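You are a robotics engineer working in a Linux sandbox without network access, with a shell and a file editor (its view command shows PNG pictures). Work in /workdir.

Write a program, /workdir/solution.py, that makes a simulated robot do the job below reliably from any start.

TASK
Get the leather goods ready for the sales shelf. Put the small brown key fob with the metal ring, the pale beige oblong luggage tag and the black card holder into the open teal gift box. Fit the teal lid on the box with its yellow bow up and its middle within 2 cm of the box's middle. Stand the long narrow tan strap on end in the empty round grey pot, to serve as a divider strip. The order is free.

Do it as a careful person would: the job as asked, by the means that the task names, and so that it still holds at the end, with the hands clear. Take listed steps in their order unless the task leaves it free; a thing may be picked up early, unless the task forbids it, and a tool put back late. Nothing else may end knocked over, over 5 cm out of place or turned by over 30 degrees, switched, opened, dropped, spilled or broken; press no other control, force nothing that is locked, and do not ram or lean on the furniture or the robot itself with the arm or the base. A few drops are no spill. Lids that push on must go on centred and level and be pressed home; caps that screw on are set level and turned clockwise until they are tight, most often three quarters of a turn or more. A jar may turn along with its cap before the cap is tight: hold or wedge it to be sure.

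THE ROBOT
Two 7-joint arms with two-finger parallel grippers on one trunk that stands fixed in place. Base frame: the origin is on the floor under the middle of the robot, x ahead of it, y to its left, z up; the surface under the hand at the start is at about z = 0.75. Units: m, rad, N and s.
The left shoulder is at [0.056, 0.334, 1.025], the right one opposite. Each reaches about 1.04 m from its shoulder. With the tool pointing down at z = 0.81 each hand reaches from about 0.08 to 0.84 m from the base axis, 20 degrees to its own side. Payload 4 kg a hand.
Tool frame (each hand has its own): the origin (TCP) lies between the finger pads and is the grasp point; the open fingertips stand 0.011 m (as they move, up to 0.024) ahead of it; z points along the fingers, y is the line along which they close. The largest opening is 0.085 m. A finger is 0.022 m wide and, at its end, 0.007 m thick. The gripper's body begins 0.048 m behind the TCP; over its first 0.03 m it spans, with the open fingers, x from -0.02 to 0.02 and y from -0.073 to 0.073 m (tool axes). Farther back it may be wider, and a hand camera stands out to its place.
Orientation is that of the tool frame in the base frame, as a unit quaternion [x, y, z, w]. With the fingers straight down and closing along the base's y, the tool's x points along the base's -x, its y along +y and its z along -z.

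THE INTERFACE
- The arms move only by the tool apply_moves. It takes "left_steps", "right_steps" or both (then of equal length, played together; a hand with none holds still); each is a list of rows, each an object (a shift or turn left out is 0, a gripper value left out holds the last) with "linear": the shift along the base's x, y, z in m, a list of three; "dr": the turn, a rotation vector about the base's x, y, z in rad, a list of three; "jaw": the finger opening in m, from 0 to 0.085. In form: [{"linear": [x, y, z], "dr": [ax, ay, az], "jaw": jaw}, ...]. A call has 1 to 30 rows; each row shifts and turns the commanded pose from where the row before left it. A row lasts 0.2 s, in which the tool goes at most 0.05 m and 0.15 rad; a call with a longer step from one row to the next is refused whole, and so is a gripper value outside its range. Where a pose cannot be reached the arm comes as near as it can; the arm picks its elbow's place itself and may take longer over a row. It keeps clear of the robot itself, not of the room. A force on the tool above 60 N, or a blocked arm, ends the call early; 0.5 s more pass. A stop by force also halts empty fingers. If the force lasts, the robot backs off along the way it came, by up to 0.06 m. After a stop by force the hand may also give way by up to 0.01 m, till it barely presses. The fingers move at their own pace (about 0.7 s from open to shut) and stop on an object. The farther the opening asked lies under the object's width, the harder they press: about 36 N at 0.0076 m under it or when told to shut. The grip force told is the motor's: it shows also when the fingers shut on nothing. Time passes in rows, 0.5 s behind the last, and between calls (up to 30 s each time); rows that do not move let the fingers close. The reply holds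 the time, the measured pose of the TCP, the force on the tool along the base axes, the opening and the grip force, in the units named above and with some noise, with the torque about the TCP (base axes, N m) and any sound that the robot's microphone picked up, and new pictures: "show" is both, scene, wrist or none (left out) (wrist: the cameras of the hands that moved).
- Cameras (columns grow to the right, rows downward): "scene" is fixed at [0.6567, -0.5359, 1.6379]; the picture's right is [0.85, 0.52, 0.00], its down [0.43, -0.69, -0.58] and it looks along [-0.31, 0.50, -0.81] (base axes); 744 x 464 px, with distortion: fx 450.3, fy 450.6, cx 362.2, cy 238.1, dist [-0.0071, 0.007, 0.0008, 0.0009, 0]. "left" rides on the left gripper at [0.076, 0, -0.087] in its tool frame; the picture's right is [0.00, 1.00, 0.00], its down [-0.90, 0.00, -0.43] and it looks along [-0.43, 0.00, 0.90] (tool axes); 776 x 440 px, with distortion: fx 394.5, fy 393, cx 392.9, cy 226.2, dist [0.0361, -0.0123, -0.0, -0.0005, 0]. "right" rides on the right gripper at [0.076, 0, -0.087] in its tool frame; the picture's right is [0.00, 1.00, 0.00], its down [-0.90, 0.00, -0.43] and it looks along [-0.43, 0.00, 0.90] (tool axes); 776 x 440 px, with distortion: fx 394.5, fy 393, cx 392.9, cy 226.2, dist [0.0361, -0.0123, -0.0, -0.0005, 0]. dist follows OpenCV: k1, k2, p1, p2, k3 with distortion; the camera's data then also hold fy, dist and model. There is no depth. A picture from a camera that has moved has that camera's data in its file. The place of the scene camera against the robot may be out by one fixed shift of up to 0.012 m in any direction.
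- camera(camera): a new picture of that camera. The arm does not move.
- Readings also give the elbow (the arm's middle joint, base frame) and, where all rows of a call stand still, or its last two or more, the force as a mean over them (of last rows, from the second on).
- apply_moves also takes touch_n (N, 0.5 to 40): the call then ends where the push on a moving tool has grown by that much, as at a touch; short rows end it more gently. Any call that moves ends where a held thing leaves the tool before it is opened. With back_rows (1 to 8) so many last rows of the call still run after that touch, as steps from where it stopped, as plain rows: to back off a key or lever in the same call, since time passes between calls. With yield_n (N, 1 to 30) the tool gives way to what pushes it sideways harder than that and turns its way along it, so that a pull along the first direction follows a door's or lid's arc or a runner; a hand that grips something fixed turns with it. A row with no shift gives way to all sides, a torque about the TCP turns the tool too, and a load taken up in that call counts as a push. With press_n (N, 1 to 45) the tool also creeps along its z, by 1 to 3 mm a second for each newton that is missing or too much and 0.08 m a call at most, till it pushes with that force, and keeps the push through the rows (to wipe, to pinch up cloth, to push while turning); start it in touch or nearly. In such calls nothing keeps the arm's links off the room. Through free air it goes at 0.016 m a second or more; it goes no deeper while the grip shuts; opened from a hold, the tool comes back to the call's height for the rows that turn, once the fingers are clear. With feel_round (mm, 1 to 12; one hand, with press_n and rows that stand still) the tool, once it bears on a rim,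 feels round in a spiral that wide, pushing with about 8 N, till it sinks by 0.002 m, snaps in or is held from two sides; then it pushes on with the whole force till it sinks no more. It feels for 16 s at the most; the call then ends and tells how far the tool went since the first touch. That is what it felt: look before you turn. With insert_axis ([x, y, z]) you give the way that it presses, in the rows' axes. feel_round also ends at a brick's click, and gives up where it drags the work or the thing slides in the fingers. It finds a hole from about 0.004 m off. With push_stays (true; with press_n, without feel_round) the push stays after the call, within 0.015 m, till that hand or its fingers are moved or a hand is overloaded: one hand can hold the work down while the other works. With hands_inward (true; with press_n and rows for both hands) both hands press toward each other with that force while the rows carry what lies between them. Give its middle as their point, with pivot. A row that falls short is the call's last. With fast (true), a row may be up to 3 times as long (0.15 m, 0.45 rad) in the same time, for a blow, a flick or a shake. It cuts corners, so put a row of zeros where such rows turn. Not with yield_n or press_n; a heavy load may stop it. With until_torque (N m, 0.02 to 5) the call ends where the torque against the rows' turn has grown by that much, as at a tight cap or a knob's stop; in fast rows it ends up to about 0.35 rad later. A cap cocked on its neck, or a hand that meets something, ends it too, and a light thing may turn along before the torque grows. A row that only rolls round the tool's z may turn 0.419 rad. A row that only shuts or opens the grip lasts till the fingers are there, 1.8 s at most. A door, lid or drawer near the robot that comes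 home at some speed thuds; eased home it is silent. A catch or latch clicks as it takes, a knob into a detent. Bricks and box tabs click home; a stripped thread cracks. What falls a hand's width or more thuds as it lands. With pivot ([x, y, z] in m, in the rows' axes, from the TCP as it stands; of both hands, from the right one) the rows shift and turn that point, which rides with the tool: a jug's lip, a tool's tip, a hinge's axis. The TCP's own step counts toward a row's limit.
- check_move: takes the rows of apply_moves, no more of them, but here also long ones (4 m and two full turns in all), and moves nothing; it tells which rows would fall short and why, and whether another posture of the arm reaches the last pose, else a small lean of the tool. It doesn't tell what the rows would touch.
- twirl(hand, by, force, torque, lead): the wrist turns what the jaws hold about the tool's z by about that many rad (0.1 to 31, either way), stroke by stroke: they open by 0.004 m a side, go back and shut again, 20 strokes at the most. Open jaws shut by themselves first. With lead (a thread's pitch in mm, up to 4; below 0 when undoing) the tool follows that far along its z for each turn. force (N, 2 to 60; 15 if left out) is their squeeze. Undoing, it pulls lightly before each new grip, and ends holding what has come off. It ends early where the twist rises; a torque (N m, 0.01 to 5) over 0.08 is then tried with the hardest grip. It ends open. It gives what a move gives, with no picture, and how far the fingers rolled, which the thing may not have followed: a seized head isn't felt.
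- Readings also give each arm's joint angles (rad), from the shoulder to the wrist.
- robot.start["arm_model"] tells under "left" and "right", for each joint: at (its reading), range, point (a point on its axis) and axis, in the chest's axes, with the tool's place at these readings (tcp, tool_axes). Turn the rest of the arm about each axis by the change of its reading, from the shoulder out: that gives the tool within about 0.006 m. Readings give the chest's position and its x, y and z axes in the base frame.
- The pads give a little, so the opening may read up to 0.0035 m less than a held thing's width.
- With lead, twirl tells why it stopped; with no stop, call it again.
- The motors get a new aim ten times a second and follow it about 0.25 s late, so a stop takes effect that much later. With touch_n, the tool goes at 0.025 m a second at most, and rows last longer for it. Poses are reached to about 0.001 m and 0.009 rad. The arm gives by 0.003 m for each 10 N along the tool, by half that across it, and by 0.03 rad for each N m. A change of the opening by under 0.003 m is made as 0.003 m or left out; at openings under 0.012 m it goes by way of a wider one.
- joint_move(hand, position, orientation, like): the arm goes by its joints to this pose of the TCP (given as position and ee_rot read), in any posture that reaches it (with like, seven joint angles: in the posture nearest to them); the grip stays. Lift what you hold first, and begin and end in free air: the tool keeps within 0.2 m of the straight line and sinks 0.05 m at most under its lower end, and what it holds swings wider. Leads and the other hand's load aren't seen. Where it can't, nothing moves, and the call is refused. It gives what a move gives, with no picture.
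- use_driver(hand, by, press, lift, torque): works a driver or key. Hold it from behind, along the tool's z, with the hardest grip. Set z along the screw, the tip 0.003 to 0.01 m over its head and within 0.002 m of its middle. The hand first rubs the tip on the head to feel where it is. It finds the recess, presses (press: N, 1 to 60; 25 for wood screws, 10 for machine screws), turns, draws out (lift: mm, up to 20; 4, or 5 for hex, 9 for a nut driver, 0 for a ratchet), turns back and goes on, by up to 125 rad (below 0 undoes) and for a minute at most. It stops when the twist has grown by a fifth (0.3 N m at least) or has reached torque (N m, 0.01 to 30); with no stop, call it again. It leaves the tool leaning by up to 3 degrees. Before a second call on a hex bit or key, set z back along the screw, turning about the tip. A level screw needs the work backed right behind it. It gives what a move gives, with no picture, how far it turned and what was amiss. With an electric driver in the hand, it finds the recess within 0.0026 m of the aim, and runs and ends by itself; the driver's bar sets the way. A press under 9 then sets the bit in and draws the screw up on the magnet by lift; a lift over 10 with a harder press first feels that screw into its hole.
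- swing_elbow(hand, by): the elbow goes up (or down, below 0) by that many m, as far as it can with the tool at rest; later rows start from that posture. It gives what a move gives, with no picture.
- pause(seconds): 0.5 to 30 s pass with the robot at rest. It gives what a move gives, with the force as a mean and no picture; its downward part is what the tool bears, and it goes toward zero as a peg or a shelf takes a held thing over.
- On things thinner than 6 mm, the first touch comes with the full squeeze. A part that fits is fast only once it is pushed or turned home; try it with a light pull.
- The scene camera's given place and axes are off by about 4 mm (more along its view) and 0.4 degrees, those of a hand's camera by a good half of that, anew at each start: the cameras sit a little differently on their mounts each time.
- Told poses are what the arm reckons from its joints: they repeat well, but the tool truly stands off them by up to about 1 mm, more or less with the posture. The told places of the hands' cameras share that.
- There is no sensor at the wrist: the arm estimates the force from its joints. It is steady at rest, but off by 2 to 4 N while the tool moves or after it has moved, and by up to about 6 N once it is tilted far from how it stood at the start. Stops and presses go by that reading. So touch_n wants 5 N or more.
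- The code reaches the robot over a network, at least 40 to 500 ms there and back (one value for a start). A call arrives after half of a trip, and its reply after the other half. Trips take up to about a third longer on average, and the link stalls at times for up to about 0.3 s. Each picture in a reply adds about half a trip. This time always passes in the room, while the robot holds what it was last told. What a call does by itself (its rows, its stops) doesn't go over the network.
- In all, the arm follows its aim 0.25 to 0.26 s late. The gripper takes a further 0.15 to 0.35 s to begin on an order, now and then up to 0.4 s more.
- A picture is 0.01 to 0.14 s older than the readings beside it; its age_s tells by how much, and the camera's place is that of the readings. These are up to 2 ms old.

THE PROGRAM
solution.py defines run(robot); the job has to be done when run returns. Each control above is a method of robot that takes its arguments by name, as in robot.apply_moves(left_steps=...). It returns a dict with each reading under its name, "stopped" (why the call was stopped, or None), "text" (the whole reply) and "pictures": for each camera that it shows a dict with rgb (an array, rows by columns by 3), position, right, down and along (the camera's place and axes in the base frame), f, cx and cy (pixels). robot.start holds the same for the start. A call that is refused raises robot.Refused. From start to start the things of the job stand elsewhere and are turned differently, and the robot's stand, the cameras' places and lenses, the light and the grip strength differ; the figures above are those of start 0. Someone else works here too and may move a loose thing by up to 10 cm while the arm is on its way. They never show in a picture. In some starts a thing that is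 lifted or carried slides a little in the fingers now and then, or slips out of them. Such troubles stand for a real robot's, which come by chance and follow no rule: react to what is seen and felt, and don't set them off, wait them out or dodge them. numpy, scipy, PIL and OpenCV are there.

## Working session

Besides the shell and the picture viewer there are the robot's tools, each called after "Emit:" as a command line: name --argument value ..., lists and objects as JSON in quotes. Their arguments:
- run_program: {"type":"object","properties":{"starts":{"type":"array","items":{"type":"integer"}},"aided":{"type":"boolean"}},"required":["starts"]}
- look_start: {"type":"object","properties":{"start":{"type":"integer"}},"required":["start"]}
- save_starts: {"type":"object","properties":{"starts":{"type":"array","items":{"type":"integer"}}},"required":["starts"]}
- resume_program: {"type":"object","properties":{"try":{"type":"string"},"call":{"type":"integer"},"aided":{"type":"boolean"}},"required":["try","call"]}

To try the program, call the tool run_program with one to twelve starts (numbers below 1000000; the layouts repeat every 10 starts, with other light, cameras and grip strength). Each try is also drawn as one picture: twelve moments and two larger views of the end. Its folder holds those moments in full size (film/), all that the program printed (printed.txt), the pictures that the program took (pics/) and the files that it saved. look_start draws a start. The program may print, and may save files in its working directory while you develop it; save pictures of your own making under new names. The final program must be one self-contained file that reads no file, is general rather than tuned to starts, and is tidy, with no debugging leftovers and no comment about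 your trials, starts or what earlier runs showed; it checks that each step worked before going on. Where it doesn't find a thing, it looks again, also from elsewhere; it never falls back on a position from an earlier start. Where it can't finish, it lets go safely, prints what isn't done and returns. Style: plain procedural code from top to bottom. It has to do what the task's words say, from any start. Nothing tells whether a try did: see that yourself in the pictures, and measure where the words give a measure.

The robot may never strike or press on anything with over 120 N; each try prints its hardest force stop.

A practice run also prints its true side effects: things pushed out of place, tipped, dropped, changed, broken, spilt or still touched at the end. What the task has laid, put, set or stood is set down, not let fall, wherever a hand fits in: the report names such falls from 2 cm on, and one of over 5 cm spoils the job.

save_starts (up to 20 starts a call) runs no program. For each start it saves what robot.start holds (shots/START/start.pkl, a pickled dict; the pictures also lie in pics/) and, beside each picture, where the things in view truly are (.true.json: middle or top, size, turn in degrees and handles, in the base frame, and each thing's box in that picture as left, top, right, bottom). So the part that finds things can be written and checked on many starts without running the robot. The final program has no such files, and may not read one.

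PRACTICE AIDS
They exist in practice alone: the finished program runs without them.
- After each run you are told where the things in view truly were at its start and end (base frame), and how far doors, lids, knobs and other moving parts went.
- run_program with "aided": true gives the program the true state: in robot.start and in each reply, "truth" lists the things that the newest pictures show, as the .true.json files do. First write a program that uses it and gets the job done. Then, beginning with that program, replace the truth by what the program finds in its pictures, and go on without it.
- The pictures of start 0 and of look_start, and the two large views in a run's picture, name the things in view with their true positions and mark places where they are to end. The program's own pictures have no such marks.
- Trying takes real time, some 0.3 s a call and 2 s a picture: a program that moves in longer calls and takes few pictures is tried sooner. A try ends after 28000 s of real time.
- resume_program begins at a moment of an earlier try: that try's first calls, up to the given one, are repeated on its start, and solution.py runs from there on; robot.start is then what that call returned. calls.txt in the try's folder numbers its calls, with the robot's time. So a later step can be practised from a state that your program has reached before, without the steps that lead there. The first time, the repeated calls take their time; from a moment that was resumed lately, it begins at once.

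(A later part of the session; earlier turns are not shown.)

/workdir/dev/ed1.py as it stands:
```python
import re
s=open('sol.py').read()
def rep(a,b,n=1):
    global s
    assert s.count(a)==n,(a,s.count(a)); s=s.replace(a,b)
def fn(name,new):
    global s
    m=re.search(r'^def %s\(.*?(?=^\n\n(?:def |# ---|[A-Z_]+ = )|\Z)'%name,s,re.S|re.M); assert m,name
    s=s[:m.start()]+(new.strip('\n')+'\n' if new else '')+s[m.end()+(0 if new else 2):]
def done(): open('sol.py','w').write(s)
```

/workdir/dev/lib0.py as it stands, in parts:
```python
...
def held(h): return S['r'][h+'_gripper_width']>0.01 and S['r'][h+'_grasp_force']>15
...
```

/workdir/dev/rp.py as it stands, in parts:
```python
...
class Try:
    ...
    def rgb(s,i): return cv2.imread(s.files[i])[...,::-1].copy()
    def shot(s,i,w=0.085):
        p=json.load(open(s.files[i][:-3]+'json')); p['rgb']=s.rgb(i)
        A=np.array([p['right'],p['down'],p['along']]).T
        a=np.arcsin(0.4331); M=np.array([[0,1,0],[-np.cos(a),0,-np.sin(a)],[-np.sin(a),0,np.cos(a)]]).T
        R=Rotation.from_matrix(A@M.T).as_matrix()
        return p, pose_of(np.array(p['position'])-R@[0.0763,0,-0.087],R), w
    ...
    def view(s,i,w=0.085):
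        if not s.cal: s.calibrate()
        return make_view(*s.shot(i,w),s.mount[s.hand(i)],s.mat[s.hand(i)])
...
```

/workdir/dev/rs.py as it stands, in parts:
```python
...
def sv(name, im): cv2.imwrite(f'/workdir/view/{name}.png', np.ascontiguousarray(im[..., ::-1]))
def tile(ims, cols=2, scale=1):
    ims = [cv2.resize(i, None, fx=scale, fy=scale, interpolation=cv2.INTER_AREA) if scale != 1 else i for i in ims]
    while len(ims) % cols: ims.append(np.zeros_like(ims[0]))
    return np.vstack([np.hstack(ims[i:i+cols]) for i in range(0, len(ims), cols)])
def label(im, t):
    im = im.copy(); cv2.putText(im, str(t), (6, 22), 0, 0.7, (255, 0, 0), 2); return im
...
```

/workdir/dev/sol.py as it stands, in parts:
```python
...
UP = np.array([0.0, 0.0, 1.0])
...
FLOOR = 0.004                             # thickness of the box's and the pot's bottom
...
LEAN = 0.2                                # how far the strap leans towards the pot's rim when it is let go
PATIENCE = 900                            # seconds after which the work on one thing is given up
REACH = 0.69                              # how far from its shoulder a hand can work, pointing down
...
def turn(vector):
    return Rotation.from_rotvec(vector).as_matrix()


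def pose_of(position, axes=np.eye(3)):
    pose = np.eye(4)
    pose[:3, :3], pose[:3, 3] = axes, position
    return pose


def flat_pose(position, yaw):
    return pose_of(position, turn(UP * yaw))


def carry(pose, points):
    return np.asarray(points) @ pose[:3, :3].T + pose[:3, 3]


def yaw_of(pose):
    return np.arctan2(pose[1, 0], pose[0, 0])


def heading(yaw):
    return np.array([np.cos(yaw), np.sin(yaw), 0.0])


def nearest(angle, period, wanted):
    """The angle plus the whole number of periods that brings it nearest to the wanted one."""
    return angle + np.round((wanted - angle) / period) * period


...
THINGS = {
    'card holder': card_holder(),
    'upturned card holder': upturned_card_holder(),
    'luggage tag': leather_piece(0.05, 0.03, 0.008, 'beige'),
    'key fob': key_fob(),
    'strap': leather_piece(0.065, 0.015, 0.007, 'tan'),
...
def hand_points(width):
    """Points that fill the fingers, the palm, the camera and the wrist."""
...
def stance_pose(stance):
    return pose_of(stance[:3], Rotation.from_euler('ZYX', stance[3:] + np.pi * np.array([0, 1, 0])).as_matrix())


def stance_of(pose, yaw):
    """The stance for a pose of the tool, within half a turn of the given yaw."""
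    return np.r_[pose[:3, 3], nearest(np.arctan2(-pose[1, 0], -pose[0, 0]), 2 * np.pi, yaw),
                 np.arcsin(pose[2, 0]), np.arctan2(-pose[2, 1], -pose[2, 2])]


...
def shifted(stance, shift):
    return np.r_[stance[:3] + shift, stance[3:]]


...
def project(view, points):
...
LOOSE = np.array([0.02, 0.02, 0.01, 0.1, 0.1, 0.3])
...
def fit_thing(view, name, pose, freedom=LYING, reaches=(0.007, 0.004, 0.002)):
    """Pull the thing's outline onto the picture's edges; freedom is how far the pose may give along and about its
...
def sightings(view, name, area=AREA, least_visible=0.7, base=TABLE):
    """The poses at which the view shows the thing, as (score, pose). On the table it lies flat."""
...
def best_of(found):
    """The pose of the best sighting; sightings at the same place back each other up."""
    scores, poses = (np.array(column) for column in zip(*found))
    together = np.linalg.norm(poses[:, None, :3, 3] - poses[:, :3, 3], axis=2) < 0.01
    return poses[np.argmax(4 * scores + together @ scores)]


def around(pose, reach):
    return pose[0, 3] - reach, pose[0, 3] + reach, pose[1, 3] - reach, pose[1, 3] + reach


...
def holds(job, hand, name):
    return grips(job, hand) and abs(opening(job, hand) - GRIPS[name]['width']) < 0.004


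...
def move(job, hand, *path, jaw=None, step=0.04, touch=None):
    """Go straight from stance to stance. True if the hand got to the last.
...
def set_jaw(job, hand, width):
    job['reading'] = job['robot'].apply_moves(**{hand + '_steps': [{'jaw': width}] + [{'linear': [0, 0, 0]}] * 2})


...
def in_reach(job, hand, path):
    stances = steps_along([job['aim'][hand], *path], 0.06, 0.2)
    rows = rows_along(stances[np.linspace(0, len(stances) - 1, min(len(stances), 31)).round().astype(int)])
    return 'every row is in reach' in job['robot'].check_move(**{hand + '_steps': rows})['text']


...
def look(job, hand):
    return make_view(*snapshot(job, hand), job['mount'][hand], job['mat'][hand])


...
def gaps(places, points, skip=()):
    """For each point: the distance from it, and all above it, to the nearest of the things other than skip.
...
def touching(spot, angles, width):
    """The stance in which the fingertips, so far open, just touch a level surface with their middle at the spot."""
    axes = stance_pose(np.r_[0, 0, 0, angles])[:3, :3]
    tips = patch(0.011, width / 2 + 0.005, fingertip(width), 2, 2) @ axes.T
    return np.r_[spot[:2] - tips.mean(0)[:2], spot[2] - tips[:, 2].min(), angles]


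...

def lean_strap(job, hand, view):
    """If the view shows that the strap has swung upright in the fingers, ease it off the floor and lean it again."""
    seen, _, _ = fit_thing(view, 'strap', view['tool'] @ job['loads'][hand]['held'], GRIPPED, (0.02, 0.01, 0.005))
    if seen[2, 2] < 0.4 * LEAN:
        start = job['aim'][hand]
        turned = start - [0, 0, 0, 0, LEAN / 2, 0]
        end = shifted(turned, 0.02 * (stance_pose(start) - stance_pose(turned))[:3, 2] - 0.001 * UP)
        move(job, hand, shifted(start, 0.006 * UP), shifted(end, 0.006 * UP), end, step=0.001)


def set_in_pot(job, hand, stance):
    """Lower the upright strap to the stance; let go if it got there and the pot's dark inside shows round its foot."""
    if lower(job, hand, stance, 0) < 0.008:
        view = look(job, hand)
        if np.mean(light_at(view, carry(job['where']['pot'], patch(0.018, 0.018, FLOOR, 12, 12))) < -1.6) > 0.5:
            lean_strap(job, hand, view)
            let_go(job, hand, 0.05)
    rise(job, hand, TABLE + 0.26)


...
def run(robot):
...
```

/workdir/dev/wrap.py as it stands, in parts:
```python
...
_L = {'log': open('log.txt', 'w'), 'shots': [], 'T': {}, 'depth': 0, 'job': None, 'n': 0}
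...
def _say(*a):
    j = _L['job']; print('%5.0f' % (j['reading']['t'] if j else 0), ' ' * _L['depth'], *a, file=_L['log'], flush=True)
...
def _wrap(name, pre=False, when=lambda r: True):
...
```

```bash
cd /workdir && cd dev && cat > e_v11.py <<'EOF'
exec(open('ed1.py').read())
rep('''def set_in_pot(job, hand, stance):''', '''def on_rim(job, yaw, lean):
    """The pose of the strap that stands in the pot and rests on its rim, leaning away from a hand with this yaw."""
    axes = turn(UP * (yaw + np.pi)) @ turn([0, lean - np.pi / 2, 0])
    rim = job['where']['pot'][:3, 3] - 0.027 * heading(yaw) + THINGS['pot']['height'] * UP
    return pose_of(rim - axes[:, 0] * ((THINGS['pot']['height'] - FLOOR) / np.cos(lean) - 0.065), axes)


def slump_yaw(job, view, yaw):
    """If the view shows that the strap's foot has slid across the pot: the yaw of a hand that then faces it."""
    fits = [fit_thing(view, 'strap', on_rim(job, yaw + twist, lean), LOOSE, (0.006, 0.003))
            for twist in (-0.2, 0, 0.2) for lean in (LEAN, SLUMP)]
    seen, _, _ = max(fits, key=lambda fit: fit[1])
    way = job['where']['pot'][:3, 3] - carry(seen, [0.065, 0, 0])
    return nearest(np.arctan2(way[1], way[0]), 2 * np.pi, yaw) if seen[2, 2] > np.sin(SLUMP) - 0.12 else None


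def stand_up_again(job, hand, yaw):
    """Open the fingers; if the strap then slumps, grip its head and stand it up again. True if that was needed."""
    set_jaw(job, hand, 0.05)
    facing = slump_yaw(job, look(job, hand), yaw)
    if facing is None:
        return False
    grip = stance_pose(touching(np.array([0.056, 0, -0.004]), (np.pi, -0.26, 0), 0.03))
    slumped, upright = (stance_of(on_rim(job, facing, lean) @ grip, yaw) for lean in (SLUMP, LEAN))
    lift = 0.005 * UP + 0.002 * heading(facing)
    path = [shifted(slumped, lift), shifted(upright, lift), shifted(upright, lift * [1, 1, 0.2])]
    if in_reach(job, hand, [slumped, *path]) and move(job, hand, slumped, step=0.003, touch=7):
        set_jaw(job, hand, 0.0)
        move(job, hand, *path, step=0.003)
    return True


def set_in_pot(job, hand, stance):''')
rep('''            lean_strap(job, hand, view)
''', '''            lean_strap(job, hand, view)
            for _ in range(3):
                if not stand_up_again(job, hand, stance[3]):
                    break
''')
rep('''PATIENCE = 900''', '''SLUMP = 0.54                              # how far it leans if its foot slides to the opposite wall
PATIENCE = 900''')
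done()
EOF
python e_v11.py && cat > strap_slump.py <<'EOF'


# ---- strap-only test: the strap is let go in the slumped pose on purpose
_achieve2 = achieve
def achieve(job, name, *a):
    if name != 'strap': return True
    return _achieve2(job, name, *a)
_wrap('slump_yaw'); _wrap('stand_up_again', True)
_again = stand_up_again
_rng = np.random.default_rng(); _todo = [3]
def _slump(job, hand, yaw, held):
    twist = _rng.uniform(-0.25, 0.25)
    pose = on_rim(job, yaw + twist, SLUMP - 0.04)
    pose = pose_of(0.008 * UP + 0.002 * heading(yaw + twist)) @ pose
    if held[0, 0] > 0: pass
    else: pose = pose @ flat_pose(np.zeros(3), np.pi)
    end = stance_of(pose @ np.linalg.inv(held), yaw)
    move(job, hand, shifted(job['aim'][hand], 0.008 * UP), end, step=0.003)
    set_jaw(job, hand, 0.05)
    _say('INJECT slump twist', twist, 'facing', yaw + twist)
    move(job, hand, shifted(end, 0.006 * UP), _L['home'], step=0.004)
def stand_up_again(job, hand, yaw):
    if 'home' not in _L:
        _L['home'] = job['aim'][hand]
        grip = stance_pose(touching(np.array([0.052, 0, -0.006]), (np.pi, -0.26, 0), 0.03))
        _again(job, hand, yaw)                                     # a plain release first
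        for _ in range(2):
            # grip the standing strap, slump it, and let the program put it right
            seen, q, _v = max((fit_thing(look(job, hand) if k == 0 else _L['v'], 'strap', on_rim(job, yaw + t, LEAN), LOOSE, (0.006, 0.003)) for k, t in [(0, 0)]), key=lambda f: f[1])
            way = job['where']['pot'][:3, 3] - carry(seen, [0.065, 0, 0]); f = nearest(np.arctan2(way[1], way[0]), 2 * np.pi, yaw)
            move(job, hand, stance_of(on_rim(job, f, 0.22) @ grip, yaw), step=0.004); set_jaw(job, hand, 0.0)
            _slump(job, hand, yaw, np.linalg.inv(grip))
            if _again(job, hand, yaw): _again(job, hand, yaw)
        return False
    return _again(job, hand, yaw)
EOF
cd .. && cat dev/sol.py dev/wrap.py dev/strap_slump.py > solution.py && python -c "
import sys; sys.path.insert(0,'dev')
from sol import *
np.set_printoptions(precision=4,suppress=True)
job={'where':{'pot':flat_pose([0.5,-0.3,0.75],0)}}
grip = stance_pose(touching(np.array([0.056, 0, -0.004]), (np.pi, -0.26, 0), 0.03))
for lean in (LEAN,SLUMP):
    p=on_rim(job,-1.5708,lean); print(carry(p,[[-0.065,0,0],[0,0,0.0015],[0.065,0,0]]), stance_of(p@grip,-1.5))
    for w in (0.05,0.03):
        pts=carry(p@grip,hand_points(w)); print(w,gaps(job['where'],pts).min(), pts[:,2].min())
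print(np.linalg.inv(grip))
"
```

```text
[[ 0.5    -0.2894  0.754 ]
 [ 0.5    -0.278   0.818 ]
 [ 0.5    -0.2636  0.8814]] [ 0.5    -0.2855  0.8829 -1.5708  1.1108  0.    ]
0.05 0.02866054926919133 0.8610414405447295
0.03 0.027498615356082404 0.8610414405447295
[[ 0.5    -0.3216  0.754 ]
 [ 0.5    -0.2894  0.8105]
 [ 0.5    -0.2547  0.8655]] [ 0.5    -0.2749  0.8742 -1.5708  0.7708  0.    ]
0.05 0.016393868252177993 0.851393868252178
0.03 0.01451635068489128 0.8495163506848913
[[ 0.9664 -0.     -0.2571 -0.0544]
 [-0.     -1.     -0.      0.    ]
 [-0.2571  0.     -0.9664  0.037 ]
 [ 0.      0.      0.      1.    ]]
```

```bash
cd /workdir && sed -i 's/np.array(\[0.056, 0, -0.004\])/np.array([0.051, 0, -0.006])/' dev/sol.py && cat dev/sol.py dev/wrap.py dev/strap_slump.py > solution.py
```

```text
(no output)
```

Emit:
run_program --starts '[162,166]' --aided true

```text
start 162: the program ran to its end; ended at 196 s after 119 calls; force stops 0; side effects: none; picture: runs/042_start162/film.png
truly, at the start (base frame, m): leather key fob middle [0.387, 0.355, 0.753], turned 179.0 degrees; gift box top [0.59, 0.1, 0.754], turned 90.0 degrees; leather luggage tag middle [0.434, -0.137, 0.751], turned -45.0 degrees; plain card holder middle [0.523, 0.244, 0.753], turned -88.0 degrees; box lid middle [0.612, -0.141, 0.776], turned 179.0 degrees; gift box middle [0.59, 0.1, 0.798], turned 90.0 degrees; leather strap middle [0.402, 0.027, 0.751], turned -10.0 degrees; brush pot top [0.457, -0.386, 0.754], turned -147.0 degrees; brush pot middle [0.457, -0.386, 0.792], turned -147.0 degrees; brown whisker middle [0.688, 0.204, 0.756], turned -62.0 degrees; brown whisker middle [0.694, 0.155, 0.756], turned 74.0 degrees; brown nose middle [0.701, 0.181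, 0.755], turned 96.0 degrees; rivet press ram middle [0.79, 0.3, 0.895], slid to -0.0 (shut 0.0, open 0.026); brown cat holder middle [0.694, 0.18, 0.753], turned 96.0 degrees; rivet press lever middle [0.828, 0.334, 1.039], turned to -0.0 degrees (shut 0.0, open 55.0); crooked brown whisker middle [0.709, 0.209, 0.756], turned 144.0 degrees
truly, at the end (base frame, m): leather key fob middle [0.387, 0.355, 0.753], turned 179.0 degrees; gift box top [0.591, 0.1, 0.754], turned 90.0 degrees; leather luggage tag middle [0.434, -0.137, 0.751], turned -45.0 degrees; plain card holder middle [0.523, 0.244, 0.753], turned -88.0 degrees; box lid middle [0.612, -0.141, 0.776], turned 179.0 degrees; gift box middle [0.591, 0.1, 0.798], turned 90.0 degrees; leather strap middle [0.462, -0.369, 0.819], turned 161.0 degrees; brush pot top [0.456, -0.387, 0.754], turned -147.0 degrees; brush pot middle [0.456, -0.387, 0.792], turned -147.0 degrees
truly, parts that move: rivet press ram slides from 0 (shut) to 26 (open) mm: -0 at the start, -0 to -0 on the way, -0 at the end; rivet press lever turns from 0 (shut) to 55 (open) degrees: -0 at the start, -0 to -0 on the way, -0 at the end
The goods are in the closed box and the strap stands in the pot.

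start 166: the program ran to its end; ended at 152 s after 93 calls; force stops 0; side effects: none; picture: runs/042_start166/film.png
truly, at the start (base frame, m): leather key fob middle [0.459, 0.438, 0.753], turned 176.0 degrees; gift box top [0.54, 0.1, 0.754], turned 90.0 degrees; leather luggage tag middle [0.424, -0.359, 0.751], turned -116.0 degrees; plain card holder middle [0.369, 0.162, 0.753], turned 52.0 degrees; box lid middle [0.53, -0.124, 0.776], turned -174.0 degrees; gift box middle [0.54, 0.1, 0.798], turned 90.0 degrees; leather strap middle [0.368, -0.12, 0.751], turned -81.0 degrees; brush pot top [0.73, -0.232, 0.754], turned -107.0 degrees; rivet press lever middle [0.778, 0.334, 1.039], turned to -0.0 degrees (shut 0.0, open 55.0); rivet press ram middle [0.74, 0.3, 0.895], slid to -0.0 (shut 0.0, open 0.026); brown whisker middle [0.638, 0.205, 0.756], turned -62.0 degrees; brown nose middle [0.651, 0.181, 0.755], turned 96.0 degrees; brown cat holder middle [0.643, 0.18, 0.753], turned 96.0 degrees; crooked brown whisker middle [0.659, 0.209, 0.756], turned 144.0 degrees
truly, at the end (base frame, m): leather key fob middle [0.459, 0.438, 0.753], turned 176.0 degrees; gift box top [0.54, 0.1, 0.754], turned 90.0 degrees; leather luggage tag middle [0.424, -0.359, 0.751], turned -116.0 degrees; plain card holder middle [0.369, 0.162, 0.753], turned 52.0 degrees; box lid middle [0.53, -0.124, 0.776], turned -174.0 degrees; gift box middle [0.54, 0.1, 0.798], turned 90.0 degrees; leather strap middle [0.734, -0.249, 0.818], turned -163.0 degrees; brush pot top [0.729, -0.231, 0.754], turned -107.0 degrees; rivet press lever middle [0.778, 0.334, 1.039], turned to -0.0 degrees (shut 0.0, open 55.0); rivet press ram middle [0.74, 0.3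, 0.895], slid to -0.0 (shut 0.0, open 0.026); nylon mallet middle [0.693, 0.414, 0.77], turned -1.0 degrees
truly, parts that move: rivet press lever turns from 0 (shut) to 55 (open) degrees: -0 at the start, -0 to -0 on the way, -0 at the end; rivet press ram slides from 0 (shut) to 26 (open) mm: -0 at the start, -0 to -0 on the way, -0 at the end; hot stamp lever turns from 0 (shut) to 55 (open) degrees: -0 at the start, -0 to -0 on the way, -0 at the end
The goods are in the closed box and the strap stands in the pot.
```

```bash
cd /workdir && for s in 162 166; do sed -n '/> set_in_pot/,$p' runs/042_start$s/log.txt | sed 's/ off \[.*J \[[^]]*\]//' | cut -c1-170; echo; done
```

```text
  132   > set_in_pot  right [0.4572 -0.3829 0.8704 -1.74 1.109 0]
  138    = lower  right [0.4572 -0.3829 0.8704 -1.74 1.109 0] 0 -> -0.0006759
  139    shot 18 right [0.4575 -0.3831 0.8699 -1.74 1.109 0] TRUE strap [0.459, -0.369, 0.82] y170 t78
  139    fit strap (P(0.4586 -0.3695 0.8200|-103.5 79.5 -3.4) 0.4917 0.6667)
  139    > stand_up_again  right -1.74
  142     shot 19 right [0.4576 -0.3832 0.8699 -1.74 1.109 0] TRUE strap [0.46, -0.368, 0.817] y167 t76
  142     fit strap (P(0.4599 -0.3675 0.8160|69.6 -76.4 7.8) 0.6219 1)
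  142     fit strap (P(0.4600 -0.3673 0.8159|69.5 -76.6 7.1) 0.6123 1)
  142     fit strap (P(0.4599 -0.3674 0.8160|69.8 -76.5 7.7) 0.6219 1)
  142     fit strap (P(0.4599 -0.3674 0.8160|69.5 -76.5 6.8) 0.6015 1)
  142     fit strap (P(0.4596 -0.3681 0.8169|69.7 -76.5 10.6) 0.5496 1)
  142     fit strap (P(0.4578 -0.3643 0.8092|63.4 -73.1 23.6) 0.2801 1)
  142     = slump_yaw   -1.74 -> None
  142    < stand_up_again -> False
  143    shot 20 right [0.4576 -0.3832 0.8699 -1.74 1.109 0]
  143    fit strap (P(0.4599 -0.3674 0.8159|69.9 -76.5 8.0) 0.6219 1)
  150    INJECT slump twist 0.017770664129211078 facing -1.7218156294175675
  152    > stand_up_again  right -1.74
  154     shot 21 right [0.4567 -0.3829 0.8702 -1.74 1.109 0] TRUE strap [0.458, -0.376, 0.813] y170 t63
  154     fit strap (P(0.4569 -0.3778 0.8130|79.5 -61.3 -4.7) 0.6879 0.8485)
  154     fit strap (P(0.4571 -0.3777 0.8126|79.9 -61.6 -0.8) 0.6789 0.7955)
  154     fit strap (P(0.4571 -0.3770 0.8116|80.0 -61.3 -0.0) 0.6864 0.8106)
  154     fit strap (P(0.4571 -0.3772 0.8116|80.0 -61.0 -0.4) 0.6691 0.75)
  154     fit strap (P(0.4568 -0.3781 0.8128|80.2 -61.0 1.7) 0.68 0.8182)
  154     fit strap (P(0.4567 -0.3780 0.8125|80.0 -60.8 0.6) 0.6696 0.7576)
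  154     = slump_yaw   -1.74 -> -1.72
  158     path right 6 rows [0.46 -0.37 0.88 -1.72 1.11] .. [0.46 -0.37 0.88 -1.72 1.11]
  161     off [0.2 -0.4 -0.2]
  161    < stand_up_again -> True
  161    > stand_up_again  right -1.74
  164     shot 22 right [0.4589 -0.3727 0.8784 -1.72 1.111 0] TRUE strap [0.46, -0.367, 0.819] y169 t83
  164     fit strap (P(0.4592 -0.3651 0.8256|74.5 -80.8 4.1) 0.4151 1)
  164     fit strap (P(0.4617 -0.3623 0.8136|84.1 -83.6 -4.2) 0.3857 1)
  164     fit strap (P(0.4592 -0.3652 0.8249|74.7 -81.0 5.3) 0.4334 1)
  164     fit strap (P(0.4592 -0.3634 0.8173|69.0 -83.9 10.6) 0.4929 1)
  164     fit strap (P(0.4592 -0.3653 0.8246|74.7 -81.1 6.3) 0.4371 1)
  164     fit strap (P(0.4547 -0.3536 0.7949|56.2 -79.4 24.0) 0.2009 1)
  164     = slump_yaw   -1.74 -> None
  164    < stand_up_again -> False
  165    shot 23 right [0.4589 -0.3727 0.8784 -1.72 1.111 0]
  165    fit strap (P(0.4592 -0.3652 0.8245|74.6 -81.1 7.6) 0.4371 1)
  171    INJECT slump twist -0.007378943640086233 facing -1.7469652371868647
  174    > stand_up_again  right -1.74
  176     shot 24 right [0.4574 -0.383 0.8704 -1.74 1.109 0] TRUE strap [0.459, -0.373, 0.815] y166 t67
  176     fit strap (P(0.4585 -0.3744 0.8128|75.7 -65.3 -1.1) 0.679 0.8636)
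  176     fit strap (P(0.4584 -0.3753 0.8134|75.7 -64.7 -0.8) 0.6535 0.8106)
  176     fit strap (P(0.4585 -0.3744 0.8128|75.8 -65.3 1.2) 0.6425 0.8561)
  176     fit strap (P(0.4585 -0.3743 0.8127|75.8 -65.3 1.0) 0.6474 0.8258)
  176     fit strap (P(0.4582 -0.3756 0.8143|76.0 -65.0 1.9) 0.6828 0.8788)
  176     fit strap (P(0.4583 -0.3738 0.8125|75.6 -66.0 3.2) 0.6166 0.9015)
  176     = slump_yaw   -1.74 -> -1.787
  180     path right 6 rows [0.46 -0.37 0.88 -1.79 1.11] .. [0.46 -0.37 0.88 -1.79 1.11]
  182     off [0.1 -0.2 -0.3]
  182    < stand_up_again -> True
  182    > stand_up_again  right -1.74
  185     shot 25 right [0.4598 -0.3728 0.8782 -1.787 1.111 0] TRUE strap [0.462, -0.369, 0.819] y161 t90
  185     fit strap (P(0.4614 -0.3695 0.8160|-33.8 -87.3 103.0) 0.3175 1)
  185     fit strap (P(0.4486 -0.4232 0.8912|-105.9 -19.0 171.0) 0.244 0.8485)
  185     fit strap (P(0.4613 -0.3680 0.8112|-40.8 -87.3 115.3) 0.2606 0.9697)
  185     fit strap (P(0.4660 -0.3500 0.8301|-115.2 -80.4 -162.7) 0.07659 0.9848)
  185     fit strap (P(0.4658 -0.3734 0.8471|-1.8 -83.2 85.8) 0.1005 0.9545)
  185     fit strap (P(0.4617 -0.3693 0.8042|79.6 -62.3 10.4) 0.08152 0.7879)
  185     = slump_yaw   -1.74 -> None
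  185    < stand_up_again -> False
  189   < set_in_pot -> None
  189  < stand_strap -> None
  193  shot 26 right [0.5025 -0.3656 0.9905 -2.74 0 0]
  193  = strap_stands  strap -> True
  193  = achieve  strap pot   -> True

   80   > set_in_pot  right [0.7309 -0.2343 0.8695 -4.155 1.113 0]
   87    = lower  right [0.7309 -0.2343 0.8695 -4.155 1.113 0] 0 -> -0.0004419
   88    shot 13 right [0.7313 -0.2341 0.8692 -4.155 1.113 0] TRUE strap [0.738, -0.247, 0.82] y-148 t78
   88    fit strap (P(0.7383 -0.2459 0.8201|-51.6 -79.3 -6.5) 0.02826 0.6742)
   88    > stand_up_again  right -4.155
   91     shot 14 right [0.7313 -0.2341 0.8692 -4.155 1.113 0] TRUE strap [0.74, -0.248, 0.818] y-151 t78
   91     fit strap (P(0.7401 -0.2492 0.8150|-55.8 -77.8 -5.6) 0.02801 1)
   91     fit strap (P(0.7398 -0.2493 0.8153|-55.2 -78.1 -5.9) 0.02961 1)
   91     fit strap (P(0.7402 -0.2493 0.8148|-55.6 -77.9 -5.0) 0.05601 1)
   91     fit strap (P(0.7402 -0.2493 0.8148|-55.6 -77.8 -5.1) 0.05556 1)
   91     fit strap (P(0.7402 -0.2493 0.8146|-55.4 -77.8 -4.8) 0.05601 1)
   91     fit strap (P(0.7404 -0.2478 0.8117|-58.9 -74.3 -2.0) 0.04683 1)
   91     = slump_yaw   -4.155 -> None
   91    < stand_up_again -> False
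   92    shot 15 right [0.7313 -0.2341 0.8692 -4.155 1.113 0]
   92    fit strap (P(0.7401 -0.2493 0.8149|-55.5 -77.8 -5.4) 0.2521 1)
  100    INJECT slump twist 0.24822722591617558 facing -3.9063578385942765
  102    > stand_up_again  right -4.155
  105     shot 16 right [0.731 -0.2343 0.8692 -4.155 1.113 0] TRUE strap [0.735, -0.239, 0.811] y-138 t59
  105     fit strap (P(0.7403 -0.2440 0.8348|-52.1 -50.3 -16.0) 0.3004 0.8333)
  105     fit strap (P(0.7302 -0.2319 0.8141|-49.2 -48.4 -12.4) 0.7429 0.6061)
  105     fit strap (P(0.7329 -0.2347 0.8103|-49.7 -52.0 -5.3) 0.7765 0.7424)
  105     fit strap (P(0.7302 -0.2320 0.8134|-49.1 -48.6 -2.5) 0.7243 0.6136)
  105     fit strap (P(0.7318 -0.2335 0.8112|-49.1 -50.3 4.4) 0.7464 0.7424)
  105     fit strap (P(0.7310 -0.2326 0.8123|-49.1 -49.2 3.9) 0.7431 0.6136)
  105     = slump_yaw   -4.155 -> -3.988
  109     path right 6 rows [0.74 -0.24 0.88 -3.99 1.11] .. [0.74 -0.24 0.88 -3.99 1.11]
  112     off [-0 0.3 0.4]
  112    < stand_up_again -> True
  112    > stand_up_again  right -4.155
  115     shot 17 right [0.7384 -0.2419 0.8789 -3.988 1.111 0] TRUE strap [0.742, -0.246, 0.818] y-138 t79
  115     fit strap (P(0.7379 -0.2418 0.8205|-46.9 -72.6 -24.9) 0.3205 0.7121)
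  115     fit strap (P(0.7387 -0.2430 0.8186|-45.9 -74.2 -24.4) 0.313 0.6818)
  115     fit strap (P(0.7387 -0.2433 0.8191|-46.0 -74.2 -21.8) 0.3523 0.75)
  115     fit strap (P(0.7392 -0.2443 0.8117|-46.2 -73.7 -2.6) 0.2683 0.7273)
  115     fit strap (P(0.7408 -0.2458 0.8147|-45.6 -74.3 -1.7) 0.3038 0.75)
  115     fit strap (P(0.7398 -0.2446 0.8107|-46.3 -73.6 -1.6) 0.2327 0.75)
  115     = slump_yaw   -4.155 -> None
  115    < stand_up_again -> False
  116    shot 18 right [0.7384 -0.242 0.8789 -3.988 1.111 0]
  116    fit strap (P(0.7404 -0.2451 0.8143|-46.5 -73.2 -3.5) 0.1898 0.7424)
  123    INJECT slump twist -0.14781727126305128 facing -4.302402335773503
  126    > stand_up_again  right -4.155
  129     shot 19 right [0.7312 -0.2352 0.8688 -4.155 1.113 0] TRUE strap [0.731, -0.239, 0.81] y-163 t59
  129     fit strap (P(0.7293 -0.2356 0.8092|-71.6 -51.2 1.0) 0.5995 0.7197)
  129     fit strap (P(0.7286 -0.2333 0.8110|-71.9 -48.4 -0.2) 0.6032 0.5909)
  129     fit strap (P(0.7358 -0.2516 0.8365|-70.3 -48.9 12.0) 0.3852 0.7576)
  129     fit strap (P(0.7284 -0.2325 0.8121|-71.8 -47.8 6.1) 0.6113 0.6061)
  129     fit strap (P(0.7415 -0.2589 0.8129|-86.1 -73.2 40.1) 0.2619 0.9394)
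  129     fit strap (P(0.7234 -0.2225 0.8298|-70.8 -48.9 39.3) 0.6943 0.5758)
  129     = slump_yaw   -4.155 -> -4.459
  134     path right 6 rows [0.73 -0.25 0.88 -4.46 1.11] .. [0.73 -0.25 0.88 -4.46 1.11]
  136     off [0.3 0.2 0.5]
  136    < stand_up_again -> True
  136    > stand_up_again  right -4.155
  139     shot 20 right [0.7329 -0.2449 0.8785 -4.459 1.111 0] TRUE strap [0.734, -0.249, 0.818] y-163 t78
  139     fit strap (P(0.7333 -0.2470 0.8162|-76.3 -72.3 9.5) 0.1888 0.7273)
  139     fit strap (P(0.7333 -0.2471 0.8106|-76.0 -73.1 3.0) 0.2061 0.7121)
  139     fit strap (P(0.7326 -0.2449 0.8174|-76.1 -72.9 18.3) 0.1954 0.6742)
  139     fit strap (P(0.7330 -0.2468 0.8119|-74.9 -73.3 11.4) 0.2374 0.6742)
  139     fit strap (P(0.7375 -0.2523 0.8177|-88.0 -77.8 53.1) 0.05104 0.8636)
  139     fit strap (P(0.7306 -0.2371 0.8099|-78.7 -75.1 28.5) 0.2246 0.5682)
  139     = slump_yaw   -4.155 -> None
  139    < stand_up_again -> False
  144   < set_in_pot -> None
  144  < stand_strap -> None
  149  shot 21 right [0.7096 -0.2109 0.9896 -2.455 0 0]
  149  = strap_stands  strap -> True
  149  = achieve  strap pot   -> True
```

```bash
cd /workdir/dev && cat > e_v11b.py <<'EOF'
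exec(open('ed1.py').read())
fn('slump_yaw', '''
def slump_yaw(job, view, yaw):
    """If the view shows that the strap's foot has slid across the pot: the yaw of a hand that then faces it."""
    seen = np.median([fit_thing(view, 'strap', on_rim(job, yaw + twist, lean), LOOSE, (0.006, 0.003))[0]
                      for twist in (-0.2, 0, 0.2) for lean in (LEAN, SLUMP)], 0)
    facing = nearest(yaw_of(seen) + np.pi, 2 * np.pi, yaw)
    return facing if seen[2, 2] > np.sin(SLUMP - 0.08) and abs(facing - yaw) < 0.5 else None
''')
fn('stand_up_again', '''
def stand_up_again(job, hand, yaw):
    """Grip the slumped strap by its head and bring its foot back to the middle of the pot."""
    grip = stance_pose(touching(np.array([0.051, 0, -0.006]), (np.pi, -0.26, 0), 0.03))
    slumped, upright = (stance_of(on_rim(job, yaw, lean) @ grip, yaw) for lean in (SLUMP, SLUMP / 2))
    upright = shifted(upright, 0.002 * heading(yaw) + 0.001 * UP)
    path = [shifted(slumped, 0.005 * UP), shifted(upright, 0.004 * UP), upright]
    if in_reach(job, hand, [slumped, *path]) and move(job, hand, slumped, step=0.003):
        set_jaw(job, hand, 0.0)
        if holds(job, hand, 'strap'):
            move(job, hand, *path, step=0.003)


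def release_strap(job, hand):
    """Open the fingers, and lift the hand clear once the strap stays standing."""
    for _ in range(3):
        set_jaw(job, hand, 0.05)
        yaw = slump_yaw(job, look(job, hand), job['aim'][hand][3])
        if yaw is None:
            break
        stand_up_again(job, hand, yaw)
    let_go(job, hand, 0.05)
''')
rep('''            for _ in range(3):
                if not stand_up_again(job, hand, stance[3]):
                    break
            let_go(job, hand, 0.05)
''','''            release_strap(job, hand)
''')
done()
EOF
python e_v11b.py && cat > strap_slump.py <<'EOF'


# ---- strap-only test: the strap is let go in the slumped pose on purpose
_achieve2 = achieve
def achieve(job, name, *a):
    if name != 'strap': return True
    return _achieve2(job, name, *a)
_wrap('slump_yaw'); _wrap('stand_up_again', True)
_release, _let_go = release_strap, let_go
_rng = np.random.default_rng()
def release_strap(job, hand):
    global let_go
    let_go = lambda *a: None
    home, yaw = job['aim'][hand], job['aim'][hand][3]
    grip = stance_pose(touching(np.array([0.052, 0, -0.006]), (np.pi, -0.26, 0), 0.03))
    _release(job, hand)
    for _ in range(3):
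        t = _L['T']['strap']; f = nearest(np.radians(t['yaw']) + np.pi / 2, np.pi, yaw); lean = np.radians(abs(90 - t['tilt']))
        move(job, hand, stance_of(on_rim(job, f, lean) @ grip, yaw), step=0.004); set_jaw(job, hand, 0.0)
        twist = _rng.uniform(-0.28, 0.28)
        end = stance_of(pose_of(0.007 * UP) @ on_rim(job, yaw + twist, SLUMP - 0.02) @ grip, yaw)
        move(job, hand, shifted(job['aim'][hand], 0.008 * UP), end, step=0.003)
        set_jaw(job, hand, 0.05)
        _say('INJECT slump twist', twist, 'facing', yaw + twist)
        move(job, hand, shifted(end, 0.006 * UP), home, step=0.004)
        _release(job, hand)
    let_go = _let_go
    let_go(job, hand, 0.05)
EOF
cd .. && cat dev/sol.py dev/wrap.py dev/strap_slump.py > solution.py && awk 'length>120' dev/sol.py
```

```text
(no output)
```

Emit:
run_program --starts '[163,164,167,168]' --aided true

```text
start 163: the program ran to its end; ended at 211 s after 126 calls; force stops 0; side effects: none; picture: runs/043_start163/film.png
truly, at the start (base frame, m): leather key fob middle [0.365, 0.418, 0.753], turned 142.0 degrees; gift box top [0.54, 0.15, 0.754], turned 90.0 degrees; leather luggage tag middle [0.372, -0.369, 0.751], turned -63.0 degrees; plain card holder middle [0.412, 0.268, 0.753], turned 84.0 degrees; box lid middle [0.452, -0.074, 0.776], turned 15.0 degrees; gift box middle [0.54, 0.15, 0.798], turned 90.0 degrees; leather strap middle [0.348, -0.026, 0.751], turned 158.0 degrees; brush pot top [0.7, -0.2, 0.754], turned 50.0 degrees; rivet press lever middle [0.778, 0.384, 1.039], turned to -0.0 degrees (shut 0.0, open 55.0); rivet press ram middle [0.74, 0.35, 0.895], slid to -0.0 (shut 0.0, open 0.026); brown whisker middle [0.638, 0.255, 0.756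], turned -62.0 degrees
truly, at the end (base frame, m): leather key fob middle [0.365, 0.418, 0.753], turned 142.0 degrees; gift box top [0.54, 0.15, 0.754], turned 90.0 degrees; leather luggage tag middle [0.372, -0.369, 0.751], turned -63.0 degrees; plain card holder middle [0.412, 0.268, 0.753], turned 84.0 degrees; box lid middle [0.452, -0.074, 0.776], turned 15.0 degrees; gift box middle [0.54, 0.15, 0.798], turned 90.0 degrees; leather strap middle [0.709, -0.215, 0.817], turned 28.0 degrees; brush pot top [0.7, -0.199, 0.754], turned 50.0 degrees; rivet press lever middle [0.778, 0.384, 1.039], turned to -0.0 degrees (shut 0.0, open 55.0); rivet press ram middle [0.74, 0.35, 0.895], slid to -0.0 (shut 0.0, open 0.026)
truly, parts that move: rivet press lever turns from 0 (shut) to 55 (open) degrees: -0 at the start, -0 to -0 on the way, -0 at the end; rivet press ram slides from 0 (shut) to 26 (open) mm: -0 at the start, -0 to -0 on the way, -0 at the end
The goods are in the closed box and the strap stands in the pot.

start 164: the program ran to its end; ended at 176 s after 112 calls; force stops 0; side effects: none; picture: runs/043_start164/film.png
truly, at the start (base frame, m): leather key fob middle [0.429, 0.302, 0.753], turned -93.0 degrees; gift box top [0.402, -0.028, 0.754], turned 12.0 degrees; leather luggage tag middle [0.522, -0.145, 0.751], turned -140.0 degrees; plain card holder middle [0.351, 0.177, 0.753], turned -163.0 degrees; box lid middle [0.507, -0.305, 0.776], turned 4.0 degrees; gift box middle [0.402, -0.028, 0.798], turned 12.0 degrees; leather strap middle [0.31, -0.159, 0.751], turned 75.0 degrees; brush pot top [0.377, -0.283, 0.754], turned 0.0 degrees; brush pot middle [0.377, -0.283, 0.792], turned 0.0 degrees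; leather patch middle [0.687, -0.153, 0.756], turned 105.0 degrees; leather patch middle [0.687, -0.155, 0.754], turned 107.0 degrees; leather patch middle [0.687, -0.155, 0.752], turned 107.0 degrees; leather patch middle [0.688, -0.151, 0.753], turned 104.0 degrees; rivet press lever middle [0.728, 0.284, 1.039], turned to -0.0 degrees (shut 0.0, open 55.0); folded faux leather middle [0.694, -0.571, 0.758], its own corners [[0.844, -0.607, 0.761], [0.852, -0.766, 0.754], [0.545, -0.766, 0.755], [0.545, -0.77, 0.761]], 59% lying open; double-sided tape roll middle [0.802, -0.354, 0.762], turned 90.0 degrees
truly, at the end (base frame, m): leather key fob middle [0.429, 0.302, 0.753], turned -93.0 degrees; leather luggage tag middle [0.522, -0.145, 0.751], turned -140.0 degrees; plain card holder middle [0.351, 0.177, 0.753], turned -163.0 degrees; box lid middle [0.507, -0.305, 0.776], turned 4.0 degrees; gift box middle [0.402, -0.028, 0.798], turned 12.0 degrees; leather strap middle [0.368, -0.268, 0.817], turned -150.0 degrees; brush pot top [0.377, -0.283, 0.754], turned 0.0 degrees; brush pot middle [0.377, -0.283, 0.792], turned 0.0 degrees; rivet press lever middle [0.728, 0.284, 1.039], turned to -0.0 degrees (shut 0.0, open 55.0); hot stamp lever middle [0.719, 0.526, 1.05], turned to -0.0 degrees (shut 0.0, open 55.0); rivet press ram middle [0.69, 0.25, 0.895], slid to -0.0 (shut 0.0, open 0.026); hot stamp press middle [0.672, 0.485, 0.862], turned 90.0 degrees; nylon mallet middle [0.643, 0.364, 0.77], turned -1.0 degrees; hot stamp ram middle [0.7, 0.485, 0.872], slid to -0.0 (shut 0.0, open 0.026)
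truly, parts that move: rivet press lever turns from 0 (shut) to 55 (open) degrees: -0 at the start, -0 to -0 on the way, -0 at the end; rivet press ram slides from 0 (shut) to 26 (open) mm: -0 at the start, -0 to -0 on the way, -0 at the end; hot stamp lever turns from 0 (shut) to 55 (open) degrees: -0 at the start, -0 to -0 on the way, -0 at the end; hot stamp ram slides from 0 (shut) to 26 (open) mm: -0 at the start, -0 to -0 on the way, -0 at the end
The goods are in the closed box and the strap stands in the pot.

start 167: the program ran to its end; ended at 161 s after 104 calls; force stops 0; side effects: none; picture: runs/043_start167/film.png
truly, at the start (base frame, m): leather key fob middle [0.581, 0.233, 0.753], turned -30.0 degrees; gift box top [0.59, 0.1, 0.754], turned 90.0 degrees; leather luggage tag middle [0.576, -0.4, 0.751], turned 101.0 degrees; plain card holder middle [0.417, 0.386, 0.753], turned 37.0 degrees; box lid middle [0.685, -0.242, 0.776], turned 175.0 degrees; gift box middle [0.59, 0.1, 0.798], turned 90.0 degrees; leather strap middle [0.435, -0.058, 0.751], turned -11.0 degrees; brush pot top [0.433, -0.318, 0.754], turned -129.0 degrees; brush pot middle [0.433, -0.318, 0.792], turned -129.0 degrees
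truly, at the end (base frame, m): leather key fob middle [0.581, 0.233, 0.753], turned -30.0 degrees; gift box top [0.59, 0.1, 0.754], turned 90.0 degrees; leather luggage tag middle [0.576, -0.4, 0.751], turned 101.0 degrees; plain card holder middle [0.417, 0.386, 0.753], turned 37.0 degrees; box lid middle [0.685, -0.242, 0.776], turned 175.0 degrees; gift box middle [0.59, 0.1, 0.798], turned 90.0 degrees; leather strap middle [0.436, -0.302, 0.816], turned -7.0 degrees; brush pot top [0.433, -0.318, 0.754], turned -129.0 degrees; brush pot middle [0.433, -0.318, 0.792], turned -129.0 degrees
truly, parts that move: rivet press lever turns from 0 (shut) to 55 (open) degrees: -0 at the start, -0 to -0 on the way, -0 at the end; rivet press ram slides from 0 (shut) to 26 (open) mm: -0 at the start, -0 to -0 on the way, -0 at the end
The goods are in the closed box and the strap stands in the pot.

start 168: the program ran to its end; ended at 192 s after 106 calls; force stops 0; side effects: none; picture: runs/043_start168/film.png
truly, at the start (base frame, m): leather key fob middle [0.443, 0.379, 0.753], turned 62.0 degrees; gift box top [0.328, 0.048, 0.754], turned 16.0 degrees; leather luggage tag middle [0.483, -0.307, 0.751], turned 66.0 degrees; plain card holder middle [0.329, 0.264, 0.753], turned 149.0 degrees; box lid middle [0.518, -0.011, 0.776], turned -32.0 degrees; gift box middle [0.328, 0.048, 0.798], turned 16.0 degrees; leather strap middle [0.322, -0.155, 0.751], turned 80.0 degrees; brush pot top [0.596, -0.218, 0.754], turned 146.0 degrees; brush pot middle [0.596, -0.218, 0.792], turned 146.0 degrees; rivet press ram middle [0.69, 0.3, 0.895], slid to -0.0 (shut 0.0, open 0.026); rivet press lever middle [0.728, 0.334, 1.039], turned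 to -0.0 degrees (shut 0.0, open 55.0); brown whisker middle [0.594, 0.155, 0.756], turned 74.0 degrees; brown whisker middle [0.588, 0.205, 0.756], turned -62.0 degrees; brown nose middle [0.601, 0.181, 0.755], turned 96.0 degrees; brown cat holder middle [0.593, 0.18, 0.753], turned 96.0 degrees; brown whisker middle [0.613, 0.157, 0.756], turned -62.0 degrees
truly, at the end (base frame, m): leather key fob middle [0.443, 0.379, 0.753], turned 62.0 degrees; gift box top [0.328, 0.048, 0.754], turned 16.0 degrees; leather luggage tag middle [0.483, -0.307, 0.751], turned 66.0 degrees; plain card holder middle [0.329, 0.264, 0.753], turned 149.0 degrees; box lid middle [0.518, -0.011, 0.776], turned -32.0 degrees; gift box middle [0.328, 0.048, 0.798], turned 16.0 degrees; leather strap middle [0.594, -0.201, 0.817], turned -175.0 degrees; rivet press lever middle [0.728, 0.334, 1.039], turned to -0.0 degrees (shut 0.0, open 55.0); rivet press ram middle [0.69, 0.3, 0.895], slid to -0.0 (shut 0.0, open 0.026); hot stamp lever middle [0.719, 0.576, 1.05], turned to -0.0 degrees (shut 0.0, open 55.0); nylon mallet middle [0.643, 0.414, 0.77], turned -1.0 degrees; brush pot middle [0.596, -0.218, 0.792], turned 146.0 degrees; hot stamp press middle [0.672, 0.535, 0.862], turned 90.0 degrees; hot stamp ram middle [0.7, 0.535, 0.872], slid to -0.0 (shut 0.0, open 0.026); brown whisker middle [0.588, 0.205, 0.756], turned -62.0 degrees
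truly, parts that move: rivet press ram slides from 0 (shut) to 26 (open) mm: -0 at the start, -0 to -0 on the way, -0 at the end; rivet press lever turns from 0 (shut) to 55 (open) degrees: -0 at the start, -0 to -0 on the way, -0 at the end; hot stamp lever turns from 0 (shut) to 55 (open) degrees: -0 at the start, -0 to -0 on the way, -0 at the end; hot stamp ram slides from 0 (shut) to 26 (open) mm: -0 at the start, -0 to -0 on the way, -0 at the end
The goods are in the closed box and the strap stands in the pot.
```

```bash
cd /workdir && for s in 163 164 167 168; do sed -n '/> set_in_pot/,$p' runs/043_start$s/log.txt | grep "shot\|slump\|holds\|move\|in_reach" | sed 's/ right .*J \[[^]]*\]//; s/^ *[0-9]* *//' | cut -c1-100 | tr '\n' '|' | sed 's/|INJECT/\nINJECT/g'; echo; echo; done
```

```text
shot 15 TRUE strap [0.709, -0.212, 0.818] y35 t78|shot 16 TRUE strap [0.704, -0.207, 0.811] y22 t60|= slump_yaw   -4.1 -> -4.359|shot 17 TRUE strap [0.706, -0.216, 0.817] y21 t74|= slump_yaw   -4.359 -> None
INJECT slump twist -0.276685994928049 facing -4.376663679099262|shot 18 TRUE strap [0.703, -0.208, 0.81] y16 t59|= slump_yaw   -4.1 -> -4.474|shot 19 TRUE strap [0.705, -0.217, 0.816] y15 t73|= slump_yaw   -4.474 -> None
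INJECT slump twist -0.1546272568618652 facing -4.254604941033079|shot 20 TRUE strap [0.702, -0.207, 0.81] y18 t59|= slump_yaw   -4.1 -> -4.386|shot 21 TRUE strap [0.705, -0.216, 0.817] y18 t73|= slump_yaw   -4.386 -> None
INJECT slump twist -0.07798425705893047 facing -4.177961941230143|shot 22 TRUE strap [0.704, -0.207, 0.811] y27 t59|= slump_yaw   -4.1 -> -4.23|shot 23 TRUE strap [0.709, -0.215, 0.817] y28 t74|= slump_yaw   -4.23 -> None|shot 24|

shot 13 TRUE strap [0.37, -0.267, 0.82] y-156 t78|shot 14 TRUE strap [0.372, -0.265, 0.818] y-157 t79|= slump_yaw   -1.152 -> None
INJECT slump twist 0.16711063119699743 facing -0.9844504215343259|shot 15 TRUE strap [0.37, -0.274, 0.812] y-143 t63|= slump_yaw   -1.152 -> -0.9694|shot 16 TRUE strap [0.367, -0.267, 0.818] y-150 t77|= slump_yaw   -0.9694 -> None
INJECT slump twist 0.1298936543418237 facing -1.0216673983894997|shot 17 TRUE strap [0.372, -0.276, 0.811] y-150 t60|= slump_yaw   -1.152 -> -1.06|shot 18 TRUE strap [0.374, -0.275, 0.81] y-163 t59|= slump_yaw   -1.06 -> -1.272|shot 19 TRUE strap [0.371, -0.266, 0.817] y-162 t73|= slump_yaw   -1.272 -> None
INJECT slump twist 0.21581753230003942 facing -0.935743520431284|shot 20 TRUE strap [0.372, -0.276, 0.811] y-148 t59|= slump_yaw   -1.152 -> -1.006|shot 21 TRUE strap [0.368, -0.268, 0.817] y-150 t73|= slump_yaw   -1.006 -> None|shot 22|

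shot 13 TRUE strap [0.438, -0.303, 0.818] y-17 t79|shot 14 TRUE strap [0.439, -0.301, 0.817] y-21 t74|= slump_yaw   -1.868 -> None
INJECT slump twist 0.08935428251664895 facing -1.778211452831129|shot 15 TRUE strap [0.436, -0.307, 0.813] y-15 t63|= slump_yaw   -1.868 -> -1.84|shot 16 TRUE strap [0.439, -0.299, 0.818] y-19 t78|= slump_yaw   -1.84 -> None
INJECT slump twist 0.0873272577246636 facing -1.7802384776231144|shot 17 TRUE strap [0.434, -0.31, 0.811] y-14 t59|= slump_yaw   -1.868 -> -1.84|shot 18 TRUE strap [0.438, -0.302, 0.817] y-17 t73|= slump_yaw   -1.84 -> None
INJECT slump twist 0.2484579477117942 facing -1.6191077876359836|shot 19 TRUE strap [0.435, -0.31, 0.811] y-6 t59|= slump_yaw   -1.868 -> -1.688|shot 20 TRUE strap [0.436, -0.302, 0.816] y-7 t71|= slump_yaw   -1.688 -> None|shot 21|

shot 13 TRUE strap [0.591, -0.198, 0.821] y-170 t82|shot 14 TRUE strap [0.593, -0.197, 0.818] y-170 t82|= slump_yaw   -1.394 -> None
INJECT slump twist -0.051239474972571725 facing -1.445154510574704|shot 15 TRUE strap [0.594, -0.21, 0.81] y-172 t59|= slump_yaw   -1.394 -> -1.452|shot 16 TRUE strap [0.594, -0.198, 0.818] y-172 t79|= slump_yaw   -1.452 -> None
INJECT slump twist -0.1546915636202487 facing -1.5486065992223808|shot 17 TRUE strap [0.595, -0.209, 0.811] y178 t59|= slump_yaw   -1.394 -> -1.595|shot 18 TRUE strap [0.596, -0.2, 0.817] y177 t75|= slump_yaw   -1.595 -> None
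INJECT slump twist -0.04185481147456291 facing -1.435769847076695|shot 19 TRUE strap [0.594, -0.21, 0.81] y-172 t59|= slump_yaw   -1.394 -> -1.46|shot 20 TRUE strap [0.594, -0.201, 0.817] y-175 t73|= slump_yaw   -1.46 -> None|shot 21|
```

```bash
cd /workdir && sed -i 's/for lean in (SLUMP, SLUMP \/ 2))/for lean in (SLUMP, LEAN))/' dev/sol.py && cp dev/sol.py dev/sol_v11.py && cp dev/sol.py solution.py && cat > dev/chk.py <<'EOF'
# for each try of a run: the last picture of the open box from above, and the last picture of the pot
import sys; sys.path.insert(0,'/workdir/dev')
from rp import *
from multiprocessing import Pool
def one(run):
    t=Try(run); n=len(t.files)
    box=best_of([s for i in range(6) for s in sightings(t.view(i),'box')]); pick=None
    for i in range(10,n):
        tool=t.shot(i)[1]
        if tool[2,3]>0.95 and np.linalg.norm(tool[:2,3]-box[:2,3])<0.11:
            v=t.view(i); f=sightings(v,'box',around(box,0.12))
            if f and np.linalg.norm(tool[:2,3]-best_of(f)[:2,3])<0.04: pick=i,project(v,carry(best_of(f),[0,0,0.05]))
    i,(x,y)=pick; x=int(np.clip(x,150,626)); y=int(np.clip(y,150,290))
    a=t.rgb(i)[y-150:y+150,x-150:x+150].copy()
    return label(a,f'{run[-3:]} #{i}/{n}'), label(t.rgb(n-1)[60:360,238:538].copy(),run[-3:])
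runs=sorted(os.path.basename(r) for r in glob.glob(f'/workdir/runs/{sys.argv[1]}_start*'))
with Pool(2) as p: res=p.map(one,runs)
sv('s',tile([a for a,b in res]+[b for a,b in res],5,1))
EOF
python dev/chk.py 041
```

```text
(no output)
```

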